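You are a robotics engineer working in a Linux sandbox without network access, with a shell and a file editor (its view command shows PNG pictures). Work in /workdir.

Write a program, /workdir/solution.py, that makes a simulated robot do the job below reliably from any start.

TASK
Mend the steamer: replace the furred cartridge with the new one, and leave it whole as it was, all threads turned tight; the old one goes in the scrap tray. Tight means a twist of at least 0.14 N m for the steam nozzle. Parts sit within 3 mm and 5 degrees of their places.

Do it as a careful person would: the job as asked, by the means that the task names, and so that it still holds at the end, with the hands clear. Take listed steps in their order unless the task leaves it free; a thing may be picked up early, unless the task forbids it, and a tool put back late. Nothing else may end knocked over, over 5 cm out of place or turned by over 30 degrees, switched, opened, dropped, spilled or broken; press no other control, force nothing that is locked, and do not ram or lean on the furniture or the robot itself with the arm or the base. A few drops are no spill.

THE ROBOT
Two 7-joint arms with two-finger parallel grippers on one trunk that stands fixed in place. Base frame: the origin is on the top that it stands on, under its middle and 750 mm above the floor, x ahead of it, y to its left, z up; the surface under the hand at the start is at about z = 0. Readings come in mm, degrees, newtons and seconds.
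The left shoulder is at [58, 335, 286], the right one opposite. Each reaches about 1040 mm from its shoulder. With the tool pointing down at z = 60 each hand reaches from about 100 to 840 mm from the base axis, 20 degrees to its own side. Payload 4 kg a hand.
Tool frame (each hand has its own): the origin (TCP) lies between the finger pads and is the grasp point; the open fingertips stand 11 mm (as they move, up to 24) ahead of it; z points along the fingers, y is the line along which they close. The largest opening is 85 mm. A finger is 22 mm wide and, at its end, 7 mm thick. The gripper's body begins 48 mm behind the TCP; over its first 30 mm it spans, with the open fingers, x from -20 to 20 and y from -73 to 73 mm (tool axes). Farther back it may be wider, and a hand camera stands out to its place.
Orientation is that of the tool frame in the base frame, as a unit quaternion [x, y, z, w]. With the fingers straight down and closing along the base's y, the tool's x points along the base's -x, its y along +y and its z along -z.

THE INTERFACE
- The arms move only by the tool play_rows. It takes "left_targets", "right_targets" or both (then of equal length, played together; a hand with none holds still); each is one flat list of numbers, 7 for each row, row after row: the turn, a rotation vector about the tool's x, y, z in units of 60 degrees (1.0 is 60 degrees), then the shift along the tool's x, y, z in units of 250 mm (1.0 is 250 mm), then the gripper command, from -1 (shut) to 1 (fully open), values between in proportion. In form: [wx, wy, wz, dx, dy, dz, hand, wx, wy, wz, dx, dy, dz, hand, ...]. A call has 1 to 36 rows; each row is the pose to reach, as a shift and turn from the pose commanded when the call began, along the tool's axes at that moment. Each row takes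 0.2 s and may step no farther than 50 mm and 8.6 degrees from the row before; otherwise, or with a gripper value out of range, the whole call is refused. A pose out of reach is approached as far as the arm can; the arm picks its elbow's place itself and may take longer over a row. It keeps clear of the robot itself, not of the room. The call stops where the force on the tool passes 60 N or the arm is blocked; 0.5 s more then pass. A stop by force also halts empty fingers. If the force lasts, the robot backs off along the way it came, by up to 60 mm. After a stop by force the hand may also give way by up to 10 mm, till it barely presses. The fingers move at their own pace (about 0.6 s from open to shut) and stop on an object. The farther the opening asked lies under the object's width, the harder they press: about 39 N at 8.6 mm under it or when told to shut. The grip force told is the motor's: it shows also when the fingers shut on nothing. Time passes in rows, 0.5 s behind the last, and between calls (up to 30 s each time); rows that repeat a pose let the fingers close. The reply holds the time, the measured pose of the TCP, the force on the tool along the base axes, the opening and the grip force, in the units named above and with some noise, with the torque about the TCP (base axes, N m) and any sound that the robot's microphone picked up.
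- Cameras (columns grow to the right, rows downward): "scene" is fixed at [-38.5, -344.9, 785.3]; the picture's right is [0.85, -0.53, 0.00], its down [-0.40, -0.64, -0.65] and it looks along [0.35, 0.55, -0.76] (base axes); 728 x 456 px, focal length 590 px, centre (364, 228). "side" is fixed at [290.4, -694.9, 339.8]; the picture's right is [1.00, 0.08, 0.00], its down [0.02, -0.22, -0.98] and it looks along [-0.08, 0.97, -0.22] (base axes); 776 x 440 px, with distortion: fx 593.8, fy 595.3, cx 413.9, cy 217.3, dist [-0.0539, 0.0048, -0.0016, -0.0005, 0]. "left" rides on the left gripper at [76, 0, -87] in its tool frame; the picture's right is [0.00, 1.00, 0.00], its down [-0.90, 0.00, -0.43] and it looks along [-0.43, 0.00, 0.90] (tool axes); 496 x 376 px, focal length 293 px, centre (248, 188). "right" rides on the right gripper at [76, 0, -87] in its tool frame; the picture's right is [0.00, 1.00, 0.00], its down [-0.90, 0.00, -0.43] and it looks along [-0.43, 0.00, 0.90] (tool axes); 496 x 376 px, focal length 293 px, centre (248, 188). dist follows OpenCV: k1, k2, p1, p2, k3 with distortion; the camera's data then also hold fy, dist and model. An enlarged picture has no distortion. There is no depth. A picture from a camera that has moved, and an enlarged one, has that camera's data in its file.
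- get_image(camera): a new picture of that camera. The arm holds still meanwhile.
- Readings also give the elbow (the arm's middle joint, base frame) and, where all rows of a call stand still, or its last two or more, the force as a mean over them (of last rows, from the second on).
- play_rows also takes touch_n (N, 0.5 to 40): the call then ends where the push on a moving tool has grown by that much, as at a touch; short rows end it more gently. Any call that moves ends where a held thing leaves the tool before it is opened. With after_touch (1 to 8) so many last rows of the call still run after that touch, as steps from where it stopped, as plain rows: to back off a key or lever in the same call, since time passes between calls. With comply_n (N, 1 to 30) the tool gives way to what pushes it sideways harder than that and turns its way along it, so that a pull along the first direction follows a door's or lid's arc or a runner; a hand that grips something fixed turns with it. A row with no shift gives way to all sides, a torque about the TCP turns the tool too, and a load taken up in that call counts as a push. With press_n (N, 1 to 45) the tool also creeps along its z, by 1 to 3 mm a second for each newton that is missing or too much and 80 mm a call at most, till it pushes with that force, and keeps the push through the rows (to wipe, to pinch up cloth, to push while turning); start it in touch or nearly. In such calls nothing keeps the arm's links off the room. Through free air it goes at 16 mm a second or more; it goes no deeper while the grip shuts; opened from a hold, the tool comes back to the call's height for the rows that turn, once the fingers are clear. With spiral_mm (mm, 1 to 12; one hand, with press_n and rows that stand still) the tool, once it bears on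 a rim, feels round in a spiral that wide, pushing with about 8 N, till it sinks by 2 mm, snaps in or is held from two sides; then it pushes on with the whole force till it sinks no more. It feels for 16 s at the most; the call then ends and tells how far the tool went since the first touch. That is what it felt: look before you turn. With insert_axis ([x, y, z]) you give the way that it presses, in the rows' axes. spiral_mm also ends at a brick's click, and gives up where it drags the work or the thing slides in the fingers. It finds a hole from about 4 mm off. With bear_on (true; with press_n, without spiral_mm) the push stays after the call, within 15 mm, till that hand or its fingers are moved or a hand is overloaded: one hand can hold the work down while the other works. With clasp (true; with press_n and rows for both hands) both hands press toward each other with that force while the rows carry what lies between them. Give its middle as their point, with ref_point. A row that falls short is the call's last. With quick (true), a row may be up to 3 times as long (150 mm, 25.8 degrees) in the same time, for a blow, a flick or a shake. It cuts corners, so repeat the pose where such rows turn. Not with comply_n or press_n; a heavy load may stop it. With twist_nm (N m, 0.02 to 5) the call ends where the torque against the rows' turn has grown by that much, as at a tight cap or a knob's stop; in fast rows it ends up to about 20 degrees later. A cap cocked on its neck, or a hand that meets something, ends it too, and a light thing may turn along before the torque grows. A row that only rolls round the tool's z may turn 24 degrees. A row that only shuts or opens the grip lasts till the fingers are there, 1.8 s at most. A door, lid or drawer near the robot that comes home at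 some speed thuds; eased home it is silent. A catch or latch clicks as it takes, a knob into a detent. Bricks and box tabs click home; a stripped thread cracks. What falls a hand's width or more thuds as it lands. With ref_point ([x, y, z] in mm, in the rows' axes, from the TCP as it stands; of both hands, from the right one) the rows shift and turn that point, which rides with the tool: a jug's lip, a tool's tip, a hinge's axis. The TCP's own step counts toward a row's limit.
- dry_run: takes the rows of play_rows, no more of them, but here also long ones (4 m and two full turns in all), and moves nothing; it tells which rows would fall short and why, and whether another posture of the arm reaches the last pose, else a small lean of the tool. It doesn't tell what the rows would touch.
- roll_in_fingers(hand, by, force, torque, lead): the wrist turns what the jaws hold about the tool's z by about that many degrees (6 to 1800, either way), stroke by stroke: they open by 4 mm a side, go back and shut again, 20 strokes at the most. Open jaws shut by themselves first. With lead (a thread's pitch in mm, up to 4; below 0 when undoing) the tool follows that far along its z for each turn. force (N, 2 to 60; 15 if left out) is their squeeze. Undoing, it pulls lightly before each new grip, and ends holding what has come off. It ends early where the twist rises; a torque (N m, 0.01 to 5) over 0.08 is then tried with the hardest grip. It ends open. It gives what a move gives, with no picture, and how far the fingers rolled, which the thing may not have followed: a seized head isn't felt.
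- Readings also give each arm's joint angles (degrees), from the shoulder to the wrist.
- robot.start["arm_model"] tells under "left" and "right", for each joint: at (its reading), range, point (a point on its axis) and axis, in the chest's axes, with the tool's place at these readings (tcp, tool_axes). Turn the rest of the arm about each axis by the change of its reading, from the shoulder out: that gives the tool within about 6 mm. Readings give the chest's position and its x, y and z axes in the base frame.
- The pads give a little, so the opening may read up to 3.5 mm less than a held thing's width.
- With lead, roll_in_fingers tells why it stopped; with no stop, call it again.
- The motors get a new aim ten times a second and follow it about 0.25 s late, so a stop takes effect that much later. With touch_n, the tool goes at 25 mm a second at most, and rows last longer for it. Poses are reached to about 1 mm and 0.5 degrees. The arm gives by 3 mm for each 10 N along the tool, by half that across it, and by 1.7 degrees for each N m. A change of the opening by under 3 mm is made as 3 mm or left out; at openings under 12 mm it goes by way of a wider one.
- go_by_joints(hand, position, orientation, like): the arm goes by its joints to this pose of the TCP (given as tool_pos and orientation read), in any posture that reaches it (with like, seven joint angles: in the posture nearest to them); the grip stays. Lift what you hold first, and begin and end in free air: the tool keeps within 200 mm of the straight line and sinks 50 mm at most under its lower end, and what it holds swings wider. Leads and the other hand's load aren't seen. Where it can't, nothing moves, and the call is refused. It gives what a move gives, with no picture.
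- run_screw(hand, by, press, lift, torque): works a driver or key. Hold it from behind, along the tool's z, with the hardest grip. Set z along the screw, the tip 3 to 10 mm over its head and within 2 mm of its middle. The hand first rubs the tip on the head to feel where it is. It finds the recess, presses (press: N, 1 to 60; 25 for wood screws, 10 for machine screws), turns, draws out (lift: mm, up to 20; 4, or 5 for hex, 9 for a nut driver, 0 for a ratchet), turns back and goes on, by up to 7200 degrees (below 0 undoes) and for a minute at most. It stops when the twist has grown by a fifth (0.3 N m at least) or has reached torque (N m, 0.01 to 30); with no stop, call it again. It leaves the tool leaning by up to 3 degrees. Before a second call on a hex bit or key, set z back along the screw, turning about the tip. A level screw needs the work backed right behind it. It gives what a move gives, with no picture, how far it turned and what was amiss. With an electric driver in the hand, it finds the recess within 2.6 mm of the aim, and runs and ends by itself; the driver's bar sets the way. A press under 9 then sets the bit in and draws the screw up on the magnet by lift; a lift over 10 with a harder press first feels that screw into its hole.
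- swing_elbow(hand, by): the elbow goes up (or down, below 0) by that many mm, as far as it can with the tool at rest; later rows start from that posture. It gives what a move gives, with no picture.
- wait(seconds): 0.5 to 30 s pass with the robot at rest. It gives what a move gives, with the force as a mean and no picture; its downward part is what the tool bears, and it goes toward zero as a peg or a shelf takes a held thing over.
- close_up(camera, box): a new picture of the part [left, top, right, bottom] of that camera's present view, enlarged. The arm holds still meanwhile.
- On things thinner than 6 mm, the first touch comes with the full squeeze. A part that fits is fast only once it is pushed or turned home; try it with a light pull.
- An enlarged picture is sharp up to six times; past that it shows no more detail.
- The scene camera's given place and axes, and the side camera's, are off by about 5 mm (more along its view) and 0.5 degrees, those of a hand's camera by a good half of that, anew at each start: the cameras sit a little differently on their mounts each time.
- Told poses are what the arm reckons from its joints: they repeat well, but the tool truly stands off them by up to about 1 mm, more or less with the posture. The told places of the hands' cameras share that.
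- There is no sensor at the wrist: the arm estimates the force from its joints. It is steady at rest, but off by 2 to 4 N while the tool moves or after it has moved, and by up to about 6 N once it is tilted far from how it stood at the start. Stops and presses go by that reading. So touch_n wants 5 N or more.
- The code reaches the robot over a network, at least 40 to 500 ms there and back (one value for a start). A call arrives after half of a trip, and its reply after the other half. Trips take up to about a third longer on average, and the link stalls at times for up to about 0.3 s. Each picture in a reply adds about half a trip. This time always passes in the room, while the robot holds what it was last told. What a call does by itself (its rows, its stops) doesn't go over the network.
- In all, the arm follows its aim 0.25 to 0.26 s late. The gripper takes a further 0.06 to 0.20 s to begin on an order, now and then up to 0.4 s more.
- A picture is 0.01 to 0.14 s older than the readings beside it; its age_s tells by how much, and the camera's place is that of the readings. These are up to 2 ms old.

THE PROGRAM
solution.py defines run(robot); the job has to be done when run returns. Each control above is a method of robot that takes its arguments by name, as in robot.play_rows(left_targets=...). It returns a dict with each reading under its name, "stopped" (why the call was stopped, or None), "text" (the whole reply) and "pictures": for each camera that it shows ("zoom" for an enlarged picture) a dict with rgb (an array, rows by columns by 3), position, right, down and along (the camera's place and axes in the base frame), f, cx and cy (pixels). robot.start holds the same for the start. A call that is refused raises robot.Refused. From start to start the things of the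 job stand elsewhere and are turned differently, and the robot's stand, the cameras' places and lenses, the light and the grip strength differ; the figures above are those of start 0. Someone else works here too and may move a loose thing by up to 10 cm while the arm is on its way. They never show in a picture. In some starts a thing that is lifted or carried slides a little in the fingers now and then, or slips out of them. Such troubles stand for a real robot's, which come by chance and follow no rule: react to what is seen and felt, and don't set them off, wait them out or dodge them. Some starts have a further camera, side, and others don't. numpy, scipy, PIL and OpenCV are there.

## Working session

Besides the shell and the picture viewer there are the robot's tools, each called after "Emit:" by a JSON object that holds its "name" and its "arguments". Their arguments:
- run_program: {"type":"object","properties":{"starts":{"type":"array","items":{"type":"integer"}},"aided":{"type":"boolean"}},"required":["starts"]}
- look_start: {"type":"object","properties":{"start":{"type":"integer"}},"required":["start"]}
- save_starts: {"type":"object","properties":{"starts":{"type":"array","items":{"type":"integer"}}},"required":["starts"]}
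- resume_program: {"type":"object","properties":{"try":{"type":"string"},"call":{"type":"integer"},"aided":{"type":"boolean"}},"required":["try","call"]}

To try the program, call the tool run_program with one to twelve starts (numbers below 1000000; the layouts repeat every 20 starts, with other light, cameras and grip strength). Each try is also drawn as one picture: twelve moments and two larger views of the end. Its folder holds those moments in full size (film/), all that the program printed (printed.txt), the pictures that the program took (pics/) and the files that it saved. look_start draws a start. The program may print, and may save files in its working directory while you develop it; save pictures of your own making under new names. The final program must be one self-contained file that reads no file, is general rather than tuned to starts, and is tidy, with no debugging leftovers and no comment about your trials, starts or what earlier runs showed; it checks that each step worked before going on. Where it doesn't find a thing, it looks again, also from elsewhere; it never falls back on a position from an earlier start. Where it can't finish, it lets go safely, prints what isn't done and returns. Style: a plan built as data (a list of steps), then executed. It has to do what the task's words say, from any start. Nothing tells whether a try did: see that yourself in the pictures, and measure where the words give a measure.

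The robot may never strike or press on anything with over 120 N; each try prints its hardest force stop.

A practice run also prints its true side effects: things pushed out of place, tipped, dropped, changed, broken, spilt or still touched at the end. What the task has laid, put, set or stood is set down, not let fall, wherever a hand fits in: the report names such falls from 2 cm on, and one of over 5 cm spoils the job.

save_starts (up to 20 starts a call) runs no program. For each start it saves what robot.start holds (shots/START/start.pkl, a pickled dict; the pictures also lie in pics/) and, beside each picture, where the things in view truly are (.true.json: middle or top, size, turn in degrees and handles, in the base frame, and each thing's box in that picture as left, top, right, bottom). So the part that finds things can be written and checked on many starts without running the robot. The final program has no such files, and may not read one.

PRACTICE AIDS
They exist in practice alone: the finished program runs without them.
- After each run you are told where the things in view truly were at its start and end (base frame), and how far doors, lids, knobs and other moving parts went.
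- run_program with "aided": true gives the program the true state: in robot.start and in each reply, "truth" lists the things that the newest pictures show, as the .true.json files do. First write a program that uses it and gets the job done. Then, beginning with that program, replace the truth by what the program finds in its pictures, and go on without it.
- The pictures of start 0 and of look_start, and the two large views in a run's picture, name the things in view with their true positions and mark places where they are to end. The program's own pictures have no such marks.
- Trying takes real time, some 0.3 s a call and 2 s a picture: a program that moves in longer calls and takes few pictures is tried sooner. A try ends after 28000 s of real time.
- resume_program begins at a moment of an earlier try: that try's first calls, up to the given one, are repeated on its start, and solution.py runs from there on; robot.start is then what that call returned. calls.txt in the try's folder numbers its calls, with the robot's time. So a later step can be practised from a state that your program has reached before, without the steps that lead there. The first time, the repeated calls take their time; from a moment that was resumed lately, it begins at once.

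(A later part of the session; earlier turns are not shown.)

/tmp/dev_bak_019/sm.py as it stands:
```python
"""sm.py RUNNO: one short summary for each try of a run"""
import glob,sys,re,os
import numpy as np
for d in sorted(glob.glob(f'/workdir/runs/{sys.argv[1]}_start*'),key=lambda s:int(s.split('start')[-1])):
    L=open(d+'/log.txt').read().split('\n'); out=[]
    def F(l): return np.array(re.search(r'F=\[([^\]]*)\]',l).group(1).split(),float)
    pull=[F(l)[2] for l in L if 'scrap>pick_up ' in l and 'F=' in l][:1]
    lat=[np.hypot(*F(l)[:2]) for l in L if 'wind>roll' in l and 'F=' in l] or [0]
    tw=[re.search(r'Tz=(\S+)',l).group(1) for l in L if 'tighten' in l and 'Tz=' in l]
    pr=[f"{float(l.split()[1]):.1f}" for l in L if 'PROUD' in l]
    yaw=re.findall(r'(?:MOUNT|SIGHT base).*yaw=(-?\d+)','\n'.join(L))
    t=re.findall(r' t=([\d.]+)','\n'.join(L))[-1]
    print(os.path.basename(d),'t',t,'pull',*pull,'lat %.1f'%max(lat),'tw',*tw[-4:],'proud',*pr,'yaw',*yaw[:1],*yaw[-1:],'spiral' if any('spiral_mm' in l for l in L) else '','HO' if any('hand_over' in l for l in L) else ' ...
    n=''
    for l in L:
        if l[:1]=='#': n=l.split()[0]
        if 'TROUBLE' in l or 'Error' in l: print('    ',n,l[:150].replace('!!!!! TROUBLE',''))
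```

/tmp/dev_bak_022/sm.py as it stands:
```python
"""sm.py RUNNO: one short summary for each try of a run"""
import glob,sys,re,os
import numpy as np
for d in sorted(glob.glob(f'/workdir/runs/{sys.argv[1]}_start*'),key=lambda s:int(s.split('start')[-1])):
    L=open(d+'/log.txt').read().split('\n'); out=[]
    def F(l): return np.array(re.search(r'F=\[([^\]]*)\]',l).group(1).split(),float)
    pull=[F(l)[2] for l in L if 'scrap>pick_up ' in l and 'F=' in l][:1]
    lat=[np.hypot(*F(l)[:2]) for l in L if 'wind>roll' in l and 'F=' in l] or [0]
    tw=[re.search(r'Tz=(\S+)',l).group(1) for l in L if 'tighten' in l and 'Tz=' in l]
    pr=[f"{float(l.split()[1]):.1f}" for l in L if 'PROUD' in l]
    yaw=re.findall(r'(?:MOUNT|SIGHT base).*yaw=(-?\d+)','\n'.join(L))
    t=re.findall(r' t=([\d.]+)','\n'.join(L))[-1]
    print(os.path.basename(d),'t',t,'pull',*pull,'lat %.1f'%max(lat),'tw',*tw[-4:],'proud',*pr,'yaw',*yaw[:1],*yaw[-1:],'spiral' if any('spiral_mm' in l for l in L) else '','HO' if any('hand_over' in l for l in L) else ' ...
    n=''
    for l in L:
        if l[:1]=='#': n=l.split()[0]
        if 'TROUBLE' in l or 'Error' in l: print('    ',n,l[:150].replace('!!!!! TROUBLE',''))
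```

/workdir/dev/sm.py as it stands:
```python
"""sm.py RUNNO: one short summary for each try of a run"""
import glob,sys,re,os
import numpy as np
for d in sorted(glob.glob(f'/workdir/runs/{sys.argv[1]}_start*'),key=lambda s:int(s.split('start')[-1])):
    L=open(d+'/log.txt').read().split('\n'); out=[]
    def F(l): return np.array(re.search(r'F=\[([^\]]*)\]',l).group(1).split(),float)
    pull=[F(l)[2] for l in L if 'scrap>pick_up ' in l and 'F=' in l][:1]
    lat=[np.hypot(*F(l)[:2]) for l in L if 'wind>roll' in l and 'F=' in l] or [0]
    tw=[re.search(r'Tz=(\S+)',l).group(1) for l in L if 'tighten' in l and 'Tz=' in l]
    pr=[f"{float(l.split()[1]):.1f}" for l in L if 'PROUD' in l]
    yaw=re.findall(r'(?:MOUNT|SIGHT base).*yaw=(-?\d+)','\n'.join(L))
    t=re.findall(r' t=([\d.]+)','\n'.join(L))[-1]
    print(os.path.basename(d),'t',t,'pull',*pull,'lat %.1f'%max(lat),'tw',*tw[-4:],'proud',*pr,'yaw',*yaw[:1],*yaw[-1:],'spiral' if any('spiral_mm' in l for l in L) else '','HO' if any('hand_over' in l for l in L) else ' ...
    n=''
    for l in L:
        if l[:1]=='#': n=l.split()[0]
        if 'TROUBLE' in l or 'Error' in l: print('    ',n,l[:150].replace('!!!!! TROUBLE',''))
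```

Emit:
{"name": "run_program", "arguments": {"starts": [40,41,42,43,44,45,46,47,48,49], "aided": true}}

```text
start 40: the program ran to its end; ended at 549 s after 313 calls; force stops 0; side effects: none; picture: runs/029_start40/film.png
truly, at the start (base frame, mm): cap steamer middle [276.0, -85.0, 36.0], turned -104.0 degrees; new cartridge middle [242.0, 186.0, 43.0], turned -163.0 degrees; steam dome middle [276.0, -85.0, 105.0], turned -104.0 degrees; scrap tray top [364.0, 285.0, 4.0], turned -85.0 degrees; cap steamer leaflet middle [553.0, 41.0, 133.0], turned -94.0 degrees; spray bottle trigger middle [587.0, -451.0, 225.0], turned to -0.0 degrees (shut 0.0, open 20.0); scrap tray middle [364.0, 285.0, 15.0], turned -85.0 degrees; cartridge board middle [204.0, 167.0, 12.0], turned -118.0 degrees; box lid middle [263.0, 508.0, 100.0], turned -88.0 degrees; spray bottle middle [600.0, -485.0, 135.0], turned -70.0 degrees
truly, at the end (base frame, mm): cap steamer middle [276.0, -85.0, 36.0], turned -104.0 degrees; new cartridge middle [277.0, -85.0, 62.0], turned 173.0 degrees; steam dome middle [276.0, -85.0, 105.0], turned -104.0 degrees; furred cartridge middle [365.0, 286.0, 39.0], turned -89.0 degrees; scrap tray top [364.0, 285.0, 4.0], turned -85.0 degrees; box lid middle [263.0, 508.0, 100.0], turned -88.0 degrees; lid of the empty box middle [495.0, -665.0, 100.0], turned -92.0 degrees; baseball cap middle [294.0, 505.0, 74.0], its own corners [[165.0, 584.0, 38.0], [165.0, 441.0, 27.0], [373.0, 430.0, 60.0], [370.0, 566.0, 82.0]], 71% lying open; spray bottle trigger middle [587.0, -451.0, 225.0], turned to -0.0 degrees (shut 0.0, open 20.0); storage box middle [263.0, 508.0, 50.0], turned -88.0 degrees; lint roller roll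 middle [222.0, -607.0, 26.0], turned to 0.0 degrees (shut 0.0, open 360.0); baseball cap middle [272.0, 514.0, 49.0], its own corners [[123.0, 580.0, 15.0], [133.0, 430.0, 13.0], [343.0, 438.0, 15.0], [400.0, 607.0, 62.0]], 68% lying open; lint roller middle [215.0, -658.0, 26.0], turned 82.0 degrees; baseball cap middle [269.0, 514.0, 46.0], its own corners [[133.0, 586.0, 6.0], [139.0, 432.0, 6.0], [347.0, 453.0, 14.0], [348.0, 589.0, 16.0]], 70% lying open; empty storage box middle [495.0, -665.0, 50.0], turned -92.0 degrees; sponge middle [390.0, -485.0, 16.0]
truly, parts that move: spray bottle trigger turns from 0 (shut) to 20 (open) degrees: -0 at the start, -0 to -0 on the way, -0 at the end; lint roller roll turns from 0 (shut) to 360 (open) degrees: 0 at the start, 0 to 0 on the way, 0 at the end
The steamer is mended.

start 41: the program ran to its end; ended at 567 s after 329 calls; force stops 0; side effects: none; picture: runs/029_start41/film.png
truly, at the start (base frame, mm): cap steamer middle [196.0, -19.0, 36.0], turned -120.0 degrees; new cartridge middle [116.0, 237.0, 17.0], turned -85.0 degrees; steam dome middle [196.0, -19.0, 105.0], turned -120.0 degrees; scrap tray top [315.0, 299.0, 4.0], turned -94.0 degrees; cap steamer leaflet middle [558.0, 91.0, 133.0], turned -90.0 degrees; box lid middle [263.0, 508.0, 100.0], turned -88.0 degrees; baseball cap middle [294.0, 505.0, 74.0], its own corners [[165.0, 584.0, 38.0], [165.0, 441.0, 27.0], [373.0, 430.0, 60.0], [370.0, 566.0, 82.0]], 71% lying open; cartridge board middle [225.0, 176.0, 12.0], turned -83.0 degrees; storage box middle [263.0, 508.0, 50.0], turned -88.0 degrees; scrap tray middle [315.0, 299.0, 15.0], turned -94.0 degrees; baseball cap middle [272.0, 514.0, 49.0],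 its own corners [[123.0, 580.0, 15.0], [133.0, 430.0, 13.0], [343.0, 438.0, 15.0], [400.0, 607.0, 62.0]], 68% lying open
truly, at the end (base frame, mm): cap steamer middle [196.0, -19.0, 36.0], turned -120.0 degrees; new cartridge middle [196.0, -19.0, 62.0], turned -1.0 degrees; steam dome middle [196.0, -19.0, 105.0], turned -122.0 degrees; furred cartridge middle [316.0, 299.0, 39.0], turned -120.0 degrees; scrap tray top [315.0, 299.0, 4.0], turned -94.0 degrees; box lid middle [263.0, 508.0, 100.0], turned -88.0 degrees; lid of the empty box middle [495.0, -665.0, 100.0], turned -92.0 degrees; baseball cap middle [294.0, 505.0, 74.0], its own corners [[165.0, 584.0, 38.0], [165.0, 441.0, 27.0], [373.0, 430.0, 60.0], [370.0, 566.0, 82.0]], 71% lying open; spray bottle trigger middle [587.0, -451.0, 225.0], turned to -0.0 degrees (shut 0.0, open 20.0); storage box middle [263.0, 508.0, 50.0], turned -88.0 degrees; lint roller roll middle [222.0, -607.0, 26.0], turned to 0.0 degrees (shut 0.0, open 360.0); baseball cap middle [272.0, 514.0, 49.0], its own corners [[123.0, 580.0, 15.0], [133.0, 430.0, 13.0], [343.0, 438.0, 15.0], [400.0, 607.0, 62.0]], 68% lying open; lint roller middle [215.0, -658.0, 26.0], turned 82.0 degrees; empty storage box middle [495.0, -665.0, 50.0], turned -92.0 degrees; sponge middle [390.0, -485.0, 16.0]; cap brush middle [209.0, -428.0, 16.0], turned -62.0 degrees
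truly, parts that move: spray bottle trigger turns from 0 (shut) to 20 (open) degrees: -0 at the start, -0 to -0 on the way, -0 at the end; lint roller roll turns from 0 (shut) to 360 (open) degrees: 0 at the start, 0 to 0 on the way, 0 at the end
The steamer is mended.

start 42: the program ran to its end; ended at 575 s after 302 calls; force stops 0; side effects: none; picture: runs/029_start42/film.png
truly, at the start (base frame, mm): cap steamer middle [261.0, -8.0, 36.0], turned -38.0 degrees; new cartridge middle [243.0, 222.0, 43.0], turned -104.0 degrees; steam dome middle [261.0, -8.0, 105.0], turned -38.0 degrees; scrap tray top [360.0, 241.0, 4.0], turned -88.0 degrees; cap steamer leaflet middle [562.0, 100.0, 133.0], turned -87.0 degrees; scrap tray middle [360.0, 241.0, 15.0], turned -88.0 degrees; cartridge board middle [243.0, 222.0, 12.0], turned -104.0 degrees; box lid middle [263.0, 508.0, 100.0], turned -88.0 degrees; baseball cap middle [294.0, 505.0, 74.0], its own corners [[165.0, 584.0, 38.0], [165.0, 441.0, 27.0], [373.0, 430.0, 60.0], [370.0, 566.0, 82.0]], 71% lying open
truly, at the end (base frame, mm): cap steamer middle [261.0, -8.0, 36.0], turned -38.0 degrees; new cartridge middle [262.0, -8.0, 62.0], turned -118.0 degrees; steam dome middle [261.0, -8.0, 105.0], turned -38.0 degrees; furred cartridge middle [360.0, 240.0, 39.0], turned -34.0 degrees; scrap tray top [360.0, 241.0, 4.0], turned -88.0 degrees; box lid middle [263.0, 508.0, 100.0], turned -88.0 degrees; lid of the empty box middle [495.0, -665.0, 100.0], turned -92.0 degrees; baseball cap middle [294.0, 505.0, 74.0], its own corners [[165.0, 584.0, 38.0], [165.0, 441.0, 27.0], [373.0, 430.0, 60.0], [370.0, 566.0, 82.0]], 71% lying open; spray bottle trigger middle [587.0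, -451.0, 225.0], turned to -0.0 degrees (shut 0.0, open 20.0); storage box middle [263.0, 508.0, 50.0], turned -88.0 degrees; lint roller roll middle [222.0, -607.0, 26.0], turned to 0.0 degrees (shut 0.0, open 360.0); baseball cap middle [272.0, 514.0, 49.0], its own corners [[123.0, 580.0, 15.0], [133.0, 430.0, 13.0], [343.0, 438.0, 15.0], [400.0, 607.0, 62.0]], 68% lying open; lint roller middle [215.0, -658.0, 26.0], turned 82.0 degrees; empty storage box middle [495.0, -665.0, 50.0], turned -92.0 degrees; sponge middle [390.0, -485.0, 16.0]; cap brush middle [209.0, -428.0, 16.0], turned -62.0 degrees
truly, parts that move: spray bottle trigger turns from 0 (shut) to 20 (open) degrees: -0 at the start, -0 to -0 on the way, -0 at the end; lint roller roll turns from 0 (shut) to 360 (open) degrees: 0 at the start, 0 to 0 on the way, 0 at the end
The steamer is mended.

start 43: the program ran to its end; ended at 568 s after 353 calls; force stops 0; side effects: none; picture: runs/029_start43/film.png
truly, at the start (base frame, mm): cap steamer middle [257.0, -60.0, 36.0], turned -94.0 degrees; new cartridge middle [294.0, 151.0, 17.0], turned 85.0 degrees; steam dome middle [257.0, -60.0, 105.0], turned -94.0 degrees; scrap tray top [367.0, 302.0, 4.0], turned -78.0 degrees; cap steamer leaflet middle [567.0, 41.0, 133.0], turned -93.0 degrees; scrap tray middle [367.0, 302.0, 15.0], turned -78.0 degrees; spray bottle trigger middle [587.0, -451.0, 225.0], turned to -0.0 degrees (shut 0.0, open 20.0); cartridge board middle [197.0, 182.0, 12.0], turned -97.0 degrees; box lid middle [263.0, 508.0, 100.0], turned -88.0 degrees; spray bottle middle [600.0, -485.0, 135.0], turned -70.0 degrees; sponge middle [390.0, -485.0, 16.0]; baseball cap middle [294.0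, 505.0, 74.0], its own corners [[165.0, 584.0, 38.0], [165.0, 441.0, 27.0], [373.0, 430.0, 60.0], [370.0, 566.0, 82.0]], 71% lying open
truly, at the end (base frame, mm): cap steamer middle [257.0, -60.0, 36.0], turned -94.0 degrees; new cartridge middle [257.0, -60.0, 62.0], turned 172.0 degrees; steam dome middle [257.0, -60.0, 105.0], turned -96.0 degrees; furred cartridge middle [368.0, 301.0, 39.0], turned -37.0 degrees; scrap tray top [367.0, 302.0, 4.0], turned -78.0 degrees; box lid middle [263.0, 508.0, 100.0], turned -88.0 degrees; lid of the empty box middle [495.0, -665.0, 100.0], turned -92.0 degrees; baseball cap middle [294.0, 505.0, 74.0], its own corners [[165.0, 584.0, 38.0], [165.0, 441.0, 27.0], [373.0, 430.0, 60.0], [370.0, 566.0, 82.0]], 71% lying open; spray bottle trigger middle [587.0, -451.0, 225.0], turned to -0.0 degrees (shut 0.0, open 20.0); storage box middle [263.0, 508.0, 50.0], turned -88.0 degrees; lint roller roll middle [222.0, -607.0, 26.0], turned to 0.0 degrees (shut 0.0, open 360.0); baseball cap middle [272.0, 514.0, 49.0], its own corners [[123.0, 580.0, 15.0], [133.0, 430.0, 13.0], [343.0, 438.0, 15.0], [400.0, 607.0, 62.0]], 68% lying open; lint roller middle [215.0, -658.0, 26.0], turned 82.0 degrees; empty storage box middle [495.0, -665.0, 50.0], turned -92.0 degrees; sponge middle [390.0, -485.0, 16.0]; cap brush middle [209.0, -428.0, 16.0], turned -62.0 degrees
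truly, parts that move: spray bottle trigger turns from 0 (shut) to 20 (open) degrees: -0 at the start, -0 to -0 on the way, -0 at the end; lint roller roll turns from 0 (shut) to 360 (open) degrees: 0 at the start, 0 to 0 on the way, 0 at the end
press the dome on: the dome is not between the fingers
The steamer is mended.

start 44: the program ran to its end; ended at 586 s after 304 calls; force stops 0; side effects: none; picture: runs/029_start44/film.png
truly, at the start (base frame, mm): cap steamer middle [313.0, -14.0, 36.0], turned -54.0 degrees; new cartridge middle [256.0, 244.0, 43.0], turned 20.0 degrees; steam dome middle [313.0, -14.0, 105.0], turned -54.0 degrees; scrap tray top [368.0, 268.0, 4.0], turned -85.0 degrees; scrap tray middle [368.0, 268.0, 15.0], turned -85.0 degrees; cap steamer leaflet middle [569.0, 14.0, 133.0], turned -88.0 degrees; box lid middle [263.0, 508.0, 100.0], turned -88.0 degrees; cartridge board middle [224.0, 216.0, 12.0], turned -93.0 degrees; spray bottle trigger middle [587.0, -451.0, 225.0], turned to -0.0 degrees (shut 0.0, open 20.0); baseball cap middle [294.0, 505.0, 74.0], its own corners [[165.0, 584.0, 38.0], [165.0, 441.0, 27.0], [373.0, 430.0, 60.0], [370.0, 566.0, 82.0]], 71% lying open; storage box middle [263.0, 508.0, 50.0], turned -88.0 degrees; baseball cap middle [272.0, 514.0, 49.0], its own corners [[123.0, 580.0, 15.0], [133.0, 430.0, 13.0], [343.0, 438.0, 15.0], [400.0, 607.0, 62.0]], 68% lying open; spray bottle middle [600.0, -485.0, 135.0], turned -70.0 degrees
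truly, at the end (base frame, mm): cap steamer middle [313.0, -14.0, 36.0], turned -54.0 degrees; new cartridge middle [313.0, -14.0, 63.0], turned -2.0 degrees; steam dome middle [313.0, -14.0, 105.0], turned -54.0 degrees; furred cartridge middle [369.0, 268.0, 39.0], turned -43.0 degrees; scrap tray top [368.0, 268.0, 4.0], turned -85.0 degrees; box lid middle [263.0, 508.0, 100.0], turned -88.0 degrees; lid of the empty box middle [495.0, -665.0, 100.0], turned -92.0 degrees; spray bottle trigger middle [587.0, -451.0, 225.0], turned to -0.0 degrees (shut 0.0, open 20.0); baseball cap middle [294.0, 505.0, 74.0], its own corners [[165.0, 584.0, 38.0], [165.0, 441.0, 27.0], [373.0, 430.0, 60.0], [370.0, 566.0, 82.0]], 71% lying open; storage box middle [263.0, 508.0, 50.0], turned -88.0 degrees; lint roller roll middle [222.0, -607.0, 26.0], turned to 0.0 degrees (shut 0.0, open 360.0); baseball cap middle [272.0, 514.0, 49.0], its own corners [[123.0, 580.0, 15.0], [133.0, 430.0, 13.0], [343.0, 438.0, 15.0], [400.0, 607.0, 62.0]], 68% lying open; lint roller middle [215.0, -658.0, 26.0], turned 82.0 degrees; empty storage box middle [495.0, -665.0, 50.0], turned -92.0 degrees; sponge middle [390.0, -485.0, 16.0]; cap brush middle [209.0, -428.0, 16.0], turned -62.0 degrees
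truly, parts that move: spray bottle trigger turns from 0 (shut) to 20 (open) degrees: -0 at the start, -0 to -0 on the way, -0 at the end; lint roller roll turns from 0 (shut) to 360 (open) degrees: 0 at the start, 0 to 0 on the way, 0 at the end
The steamer is mended.

start 45: the program ran to its end; ended at 514 s after 318 calls; force stops 0; side effects: none; picture: runs/029_start45/film.png
truly, at the start (base frame, mm): cap steamer middle [275.0, -15.0, 36.0], turned -49.0 degrees; new cartridge middle [226.0, 261.0, 43.0], turned -95.0 degrees; steam dome middle [275.0, -15.0, 105.0], turned -49.0 degrees; scrap tray top [356.0, 299.0, 4.0], turned -73.0 degrees; scrap tray middle [356.0, 299.0, 15.0], turned -73.0 degrees; cap steamer leaflet middle [542.0, 64.0, 133.0], turned -90.0 degrees; box lid middle [263.0, 558.0, 100.0], turned -88.0 degrees; baseball cap middle [294.0, 555.0, 74.0], its own corners [[165.0, 634.0, 38.0], [165.0, 491.0, 27.0], [373.0, 480.0, 60.0], [370.0, 616.0, 82.0]], 71% lying open; cartridge board middle [189.0, 237.0, 12.0], turned -100.0 degrees; storage box middle [263.0, 558.0, 50.0], turned -88.0 degrees; baseball cap middle [272.0, 564.0, 49.0], its own corners [[123.0, 630.0, 15.0], [133.0, 480.0, 13.0], [343.0, 488.0, 15.0], [400.0, 657.0, 62.0]], 68% lying open; baseball cap middle [269.0, 564.0, 46.0], its own corners [[133.0, 636.0, 6.0], [139.0, 482.0, 6.0], [347.0, 503.0, 14.0], [348.0, 639.0, 16.0]], 70% lying open; spray bottle middle [600.0, -435.0, 135.0], turned -70.0 degrees; sponge middle [390.0, -435.0, 16.0]
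truly, at the end (base frame, mm): cap steamer middle [275.0, -15.0, 36.0], turned -49.0 degrees; new cartridge middle [275.0, -14.0, 62.0], turned -114.0 degrees; steam dome middle [275.0, -15.0, 105.0], turned -47.0 degrees; furred cartridge middle [357.0, 299.0, 39.0], turned -40.0 degrees; scrap tray top [356.0, 299.0, 4.0], turned -73.0 degrees; box lid middle [263.0, 558.0, 100.0], turned -88.0 degrees; lid of the empty box middle [495.0, -615.0, 100.0], turned -92.0 degrees; baseball cap middle [294.0, 555.0, 74.0], its own corners [[165.0, 634.0, 38.0], [165.0, 491.0, 27.0], [373.0, 480.0, 60.0], [370.0, 616.0, 82.0]], 71% lying open; storage box middle [263.0, 558.0, 50.0], turned -88.0 degrees; baseball cap middle [272.0, 564.0, 49.0], its own corners [[123.0, 630.0, 15.0], [133.0, 480.0, 13.0], [343.0, 488.0, 15.0], [400.0, 657.0, 62.0]], 68% lying open; baseball cap middle [269.0, 564.0, 46.0], its own corners [[133.0, 636.0, 6.0], [139.0, 482.0, 6.0], [347.0, 503.0, 14.0], [348.0, 639.0, 16.0]], 70% lying open; lint roller middle [215.0, -608.0, 26.0], turned 82.0 degrees; lint roller roll middle [222.0, -557.0, 26.0], turned to 0.0 degrees (shut 0.0, open 360.0); empty storage box middle [495.0, -615.0, 50.0], turned -92.0 degrees; sponge middle [390.0, -435.0, 16.0]; spray bottle middle [600.0, -435.0, 135.0], turned -70.0 degrees
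truly, parts that move: lint roller roll turns from 0 (shut) to 360 (open) degrees: 0 at the start, 0 to 0 on the way, 0 at the end
The steamer is mended.

start 46: the program ran to its end; ended at 638 s after 336 calls; force stops 0; side effects: none; picture: runs/029_start46/film.png
truly, at the start (base frame, mm): cap steamer middle [226.0, 10.0, 36.0], turned -102.0 degrees; new cartridge middle [252.0, 169.0, 17.0], turned -124.0 degrees; steam dome middle [226.0, 10.0, 105.0], turned -102.0 degrees; scrap tray top [358.0, 285.0, 4.0], turned -73.0 degrees; box lid middle [263.0, 508.0, 100.0], turned -88.0 degrees; cap steamer leaflet middle [570.0, -23.0, 133.0], turned -94.0 degrees; baseball cap middle [294.0, 505.0, 74.0], its own corners [[165.0, 584.0, 38.0], [165.0, 441.0, 27.0], [373.0, 430.0, 60.0], [370.0, 566.0, 82.0]], 71% lying open; scrap tray middle [358.0, 285.0, 15.0], turned -73.0 degrees; storage box middle [263.0, 508.0, 50.0], turned -88.0 degrees; baseball cap middle [272.0, 514.0, 49.0], its own corners [[123.0, 580.0, 15.0], [133.0, 430.0, 13.0], [343.0, 438.0, 15.0], [400.0, 607.0, 62.0]], 68% lying open; cartridge board middle [180.0, 228.0, 12.0], turned -124.0 degrees
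truly, at the end (base frame, mm): cap steamer middle [226.0, 10.0, 36.0], turned -102.0 degrees; new cartridge middle [226.0, 9.0, 62.0], turned 176.0 degrees; steam dome middle [226.0, 10.0, 105.0], turned -103.0 degrees; furred cartridge middle [359.0, 285.0, 39.0], turned -103.0 degrees; scrap tray top [358.0, 285.0, 4.0], turned -73.0 degrees; box lid middle [263.0, 508.0, 100.0], turned -88.0 degrees; lid of the empty box middle [495.0, -665.0, 100.0], turned -92.0 degrees; baseball cap middle [294.0, 505.0, 74.0], its own corners [[165.0, 584.0, 38.0], [165.0, 441.0, 27.0], [373.0, 430.0, 60.0], [370.0, 566.0, 82.0]], 71% lying open; spray bottle trigger middle [587.0, -451.0, 225.0], turned to -0.0 degrees (shut 0.0, open 20.0); storage box middle [263.0, 508.0, 50.0], turned -88.0 degrees; lint roller roll middle [222.0, -607.0, 26.0], turned to 0.0 degrees (shut 0.0, open 360.0); baseball cap middle [272.0, 514.0, 49.0], its own corners [[123.0, 580.0, 15.0], [133.0, 430.0, 13.0], [343.0, 438.0, 15.0], [400.0, 607.0, 62.0]], 68% lying open; lint roller middle [215.0, -658.0, 26.0], turned 82.0 degrees; empty storage box middle [495.0, -665.0, 50.0], turned -92.0 degrees; sponge middle [390.0, -485.0, 16.0]; cap brush middle [209.0, -428.0, 16.0], turned -62.0 degrees
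truly, parts that move: spray bottle trigger turns from 0 (shut) to 20 (open) degrees: -0 at the start, -0 to -0 on the way, -0 at the end; lint roller roll turns from 0 (shut) to 360 (open) degrees: 0 at the start, 0 to 0 on the way, 0 at the end
The steamer is mended.

start 47: the program ran to its end; ended at 602 s after 340 calls; force stops 0; side effects: none; picture: runs/029_start47/film.png
truly, at the start (base frame, mm): cap steamer middle [295.0, -56.0, 36.0], turned -73.0 degrees; new cartridge middle [192.0, 238.0, 43.0], turned 153.0 degrees; steam dome middle [295.0, -56.0, 105.0], turned -73.0 degrees; scrap tray top [377.0, 274.0, 4.0], turned -96.0 degrees; cap steamer leaflet middle [558.0, -30.0, 133.0], turned -96.0 degrees; scrap tray middle [377.0, 274.0, 15.0], turned -96.0 degrees; spray bottle trigger middle [587.0, -451.0, 225.0], turned to -0.0 degrees (shut 0.0, open 20.0); cartridge board middle [231.0, 222.0, 12.0], turned -64.0 degrees; box lid middle [263.0, 508.0, 100.0], turned -88.0 degrees; baseball cap middle [294.0, 505.0, 74.0], its own corners [[165.0, 584.0, 38.0], [165.0, 441.0, 27.0], [373.0, 430.0, 60.0], [370.0, 566.0, 82.0]], 71% lying open; storage box middle [263.0, 508.0, 50.0], turned -88.0 degrees; baseball cap middle [272.0, 514.0, 49.0], its own corners [[123.0, 580.0, 15.0], [133.0, 430.0, 13.0], [343.0, 438.0, 15.0], [400.0, 607.0, 62.0]], 68% lying open
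truly, at the end (base frame, mm): cap steamer middle [295.0, -56.0, 36.0], turned -73.0 degrees; new cartridge middle [295.0, -57.0, 62.0], turned -109.0 degrees; steam dome middle [295.0, -56.0, 105.0], turned -73.0 degrees; furred cartridge middle [378.0, 273.0, 39.0], turned -61.0 degrees; scrap tray top [377.0, 274.0, 4.0], turned -96.0 degrees; box lid middle [263.0, 508.0, 100.0], turned -88.0 degrees; lid of the empty box middle [495.0, -665.0, 100.0], turned -92.0 degrees; baseball cap middle [294.0, 505.0, 74.0], its own corners [[165.0, 584.0, 38.0], [165.0, 441.0, 27.0], [373.0, 430.0, 60.0], [370.0, 566.0, 82.0]], 71% lying open; spray bottle trigger middle [587.0, -451.0, 225.0], turned to -0.0 degrees (shut 0.0, open 20.0); storage box middle [263.0, 508.0, 50.0], turned -88.0 degrees; lint roller roll middle [222.0, -607.0, 26.0], turned to 0.0 degrees (shut 0.0, open 360.0); baseball cap middle [272.0, 514.0, 49.0], its own corners [[123.0, 580.0, 15.0], [133.0, 430.0, 13.0], [343.0, 438.0, 15.0], [400.0, 607.0, 62.0]], 68% lying open; lint roller middle [215.0, -658.0, 26.0], turned 82.0 degrees; empty storage box middle [495.0, -665.0, 50.0], turned -92.0 degrees; sponge middle [390.0, -485.0, 16.0]; cap brush middle [209.0, -428.0, 16.0], turned -62.0 degrees
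truly, parts that move: spray bottle trigger turns from 0 (shut) to 20 (open) degrees: -0 at the start, -0 to -0 on the way, -0 at the end; lint roller roll turns from 0 (shut) to 360 (open) degrees: 0 at the start, 0 to 0 on the way, 0 at the end
push the new cartridge home: the new cartridge has slipped out of the fingers
The steamer is mended.

start 48: the program ran to its end; ended at 654 s after 352 calls; force stops 0; side effects: none; picture: runs/029_start48/film.png
truly, at the start (base frame, mm): cap steamer middle [248.0, -69.0, 36.0], turned -127.0 degrees; new cartridge middle [299.0, 211.0, 33.0], turned -58.0 degrees; steam dome middle [248.0, -69.0, 105.0], turned -127.0 degrees; scrap tray top [370.0, 256.0, 4.0], turned -85.0 degrees; cap steamer leaflet middle [542.0, 85.0, 133.0], turned -91.0 degrees; scrap tray middle [370.0, 256.0, 15.0], turned -85.0 degrees; spray bottle trigger middle [587.0, -451.0, 225.0], turned to -0.0 degrees (shut 0.0, open 20.0); box lid middle [263.0, 508.0, 100.0], turned -88.0 degrees; cartridge board middle [225.0, 198.0, 12.0], turned -92.0 degrees; baseball cap middle [294.0, 505.0, 74.0], its own corners [[165.0, 584.0, 38.0], [165.0, 441.0, 27.0], [373.0, 430.0, 60.0], [370.0, 566.0, 82.0]], 71% lying open; storage box middle [263.0, 508.0, 50.0], turned -88.0 degrees
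truly, at the end (base frame, mm): cap steamer middle [248.0, -69.0, 36.0], turned -127.0 degrees; new cartridge middle [248.0, -70.0, 62.0], turned -102.0 degrees; steam dome middle [248.0, -69.0, 105.0], turned -127.0 degrees; furred cartridge middle [371.0, 256.0, 39.0], turned -119.0 degrees; scrap tray top [370.0, 256.0, 4.0], turned -85.0 degrees; box lid middle [263.0, 508.0, 100.0], turned -88.0 degrees; lid of the empty box middle [495.0, -665.0, 100.0], turned -92.0 degrees; baseball cap middle [294.0, 505.0, 74.0], its own corners [[165.0, 584.0, 38.0], [165.0, 441.0, 27.0], [373.0, 430.0, 60.0], [370.0, 566.0, 82.0]], 71% lying open; spray bottle trigger middle [587.0, -451.0, 225.0], turned to -0.0 degrees (shut 0.0, open 20.0); storage box middle [263.0, 508.0, 50.0], turned -88.0 degrees; lint roller roll middle [222.0, -607.0, 26.0], turned to 0.0 degrees (shut 0.0, open 360.0); baseball cap middle [272.0, 514.0, 49.0], its own corners [[123.0, 580.0, 15.0], [133.0, 430.0, 13.0], [343.0, 438.0, 15.0], [400.0, 607.0, 62.0]], 68% lying open; lint roller middle [215.0, -658.0, 26.0], turned 82.0 degrees; baseball cap middle [269.0, 514.0, 46.0], its own corners [[133.0, 586.0, 6.0], [139.0, 432.0, 6.0], [347.0, 453.0, 14.0], [348.0, 589.0, 16.0]], 70% lying open; empty storage box middle [495.0, -665.0, 50.0], turned -92.0 degrees; sponge middle [390.0, -485.0, 16.0]
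truly, parts that move: spray bottle trigger turns from 0 (shut) to 20 (open) degrees: -0 at the start, -0 to -0 on the way, -0 at the end; lint roller roll turns from 0 (shut) to 360 (open) degrees: 0 at the start, 0 to 0 on the way, 0 at the end
The steamer is mended.

start 49: the program ran to its end; ended at 541 s after 338 calls; force stops 0; side effects: none; picture: runs/029_start49/film.png
truly, at the start (base frame, mm): cap steamer middle [230.0, 21.0, 36.0], turned -131.0 degrees; new cartridge middle [184.0, 339.0, 43.0], turned 114.0 degrees; steam dome middle [230.0, 21.0, 105.0], turned -131.0 degrees; scrap tray top [356.0, 359.0, 4.0], turned -84.0 degrees; box lid middle [263.0, 608.0, 100.0], turned -88.0 degrees; baseball cap middle [294.0, 605.0, 74.0], its own corners [[165.0, 684.0, 38.0], [165.0, 541.0, 27.0], [373.0, 530.0, 60.0], [370.0, 666.0, 82.0]], 71% lying open; scrap tray middle [356.0, 359.0, 15.0], turned -84.0 degrees; storage box middle [263.0, 608.0, 50.0], turned -88.0 degrees; baseball cap middle [272.0, 614.0, 49.0], its own corners [[123.0, 680.0, 15.0], [133.0, 530.0, 13.0], [343.0, 538.0, 15.0], [400.0, 707.0, 62.0]], 68% lying open; cap steamer leaflet middle [571.0, 150.0, 133.0], turned -86.0 degrees; cartridge board middle [225.0, 320.0, 12.0], turned -76.0 degrees; spray bottle trigger middle [587.0, -351.0, 225.0], turned to -0.0 degrees (shut 0.0, open 20.0)
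truly, at the end (base frame, mm): cap steamer middle [229.0, 20.0, 36.0], turned -131.0 degrees; new cartridge middle [229.0, 21.0, 62.0], turned 144.0 degrees; steam dome middle [229.0, 20.0, 105.0], turned -131.0 degrees; furred cartridge middle [357.0, 358.0, 39.0], turned -64.0 degrees; scrap tray top [356.0, 359.0, 4.0], turned -84.0 degrees; box lid middle [263.0, 608.0, 100.0], turned -88.0 degrees; baseball cap middle [294.0, 605.0, 74.0], its own corners [[165.0, 684.0, 38.0], [165.0, 541.0, 27.0], [373.0, 530.0, 60.0], [370.0, 666.0, 82.0]], 71% lying open; lid of the empty box middle [495.0, -565.0, 100.0], turned -92.0 degrees; storage box middle [263.0, 608.0, 50.0], turned -88.0 degrees; baseball cap middle [272.0, 614.0, 49.0], its own corners [[123.0, 680.0, 15.0], [133.0, 530.0, 13.0], [343.0, 538.0, 15.0], [400.0, 707.0, 62.0]], 68% lying open; lint roller middle [215.0, -558.0, 26.0], turned 82.0 degrees; empty storage box middle [495.0, -565.0, 50.0], turned -92.0 degrees; lint roller roll middle [222.0, -507.0, 26.0], turned to 0.0 degrees (shut 0.0, open 360.0); spray bottle trigger middle [587.0, -351.0, 225.0], turned to -0.0 degrees (shut 0.0, open 20.0); sponge middle [390.0, -385.0, 16.0]
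truly, parts that move: spray bottle trigger turns from 0 (shut) to 20 (open) degrees: -0 at the start, -0 to -0 on the way, -0 at the end; lint roller roll turns from 0 (shut) to 360 (open) degrees: 0 at the start, 0 to 0 on the way, 0 at the end
put the old cartridge in the scrap tray: the old cartridge has slipped out of the fingers
screw the nozzle on tight: the nozzle does not go down on the steamer
The steamer is mended.
```

```bash
cd /workdir/dev; python3 sm.py 029; cat lg.sh
```

```text
029_start40 t 548.6 pull lat 4.8 tw 0.68 0.52 0.75 1.02 proud 0.2 yaw -104 -104 spiral  pop snap
029_start41 t 566.9 pull lat 4.2 tw 0.14 0.2 0.41 0.78 proud -0.1 yaw -120 -120  HO pop snap
029_start42 t 574.9 pull lat 5.5 tw 0.0 0.05 0.13 0.77 proud -0.2 yaw -38 -38   pop snap
029_start43 t 567.7 pull lat 4.6 tw 0.24 0.19 0.38 0.91 proud 0.2 yaw -94 -94  HO pop snap
     #303  the dome is not between the fingers
029_start44 t 586.2 pull lat 5.1 tw 0.66 0.74 0.73 0.78 proud 0.6 yaw -54 -54 spiral  pop snap
029_start45 t 514.2 pull lat 4.8 tw 0.52 0.7 0.78 0.88 proud -0.3 yaw -49 -49   pop snap
029_start46 t 637.9 pull lat 6.9 tw 0.34 0.37 0.51 0.62 proud -0.2 yaw -102 -102 spiral HO pop snap
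029_start47 t 601.9 pull lat 4.7 tw 0.26 0.36 0.78 1.03 proud -0.5 yaw -73 -73  HO pop snap
     #162  the new cartridge has slipped out of the fingers
029_start48 t 653.8 pull lat 4.6 tw 0.43 0.36 0.66 0.74 proud -0.2 yaw -127 -127  HO pop snap
029_start49 t 540.9 pull lat 6.8 tw 0.21 0.26 0.22 0.83 proud 0.0 yaw -131 -131   pop snap
     #140  the old cartridge has slipped out of the fingers
     #232  the nozzle does not go down on the steamer
#!/bin/bash
# lg.sh RUN [from [to [width]]]: the log without routine moves
f=/workdir/runs/$1/log.txt
awk -v a=${2:-0} -v b=${3:-99999} '/^#[0-9]/{n=substr($1,2)+0} n>=a&&n<=b' $f | grep -v "^  dry.*every row\| pic " | sed -e "s/the commanded pose[^']*//; s/the force on the tool changed by as much as was asked/TOUCH/; s/stopped in row \([0-9]*\) ([a-z]* hand)/row\1/; s/  */ /g; s/[a-z_>]*>\([a-z_]*>[a-z_]*\) /\1 /" | cut -c1-${4:-230}
```

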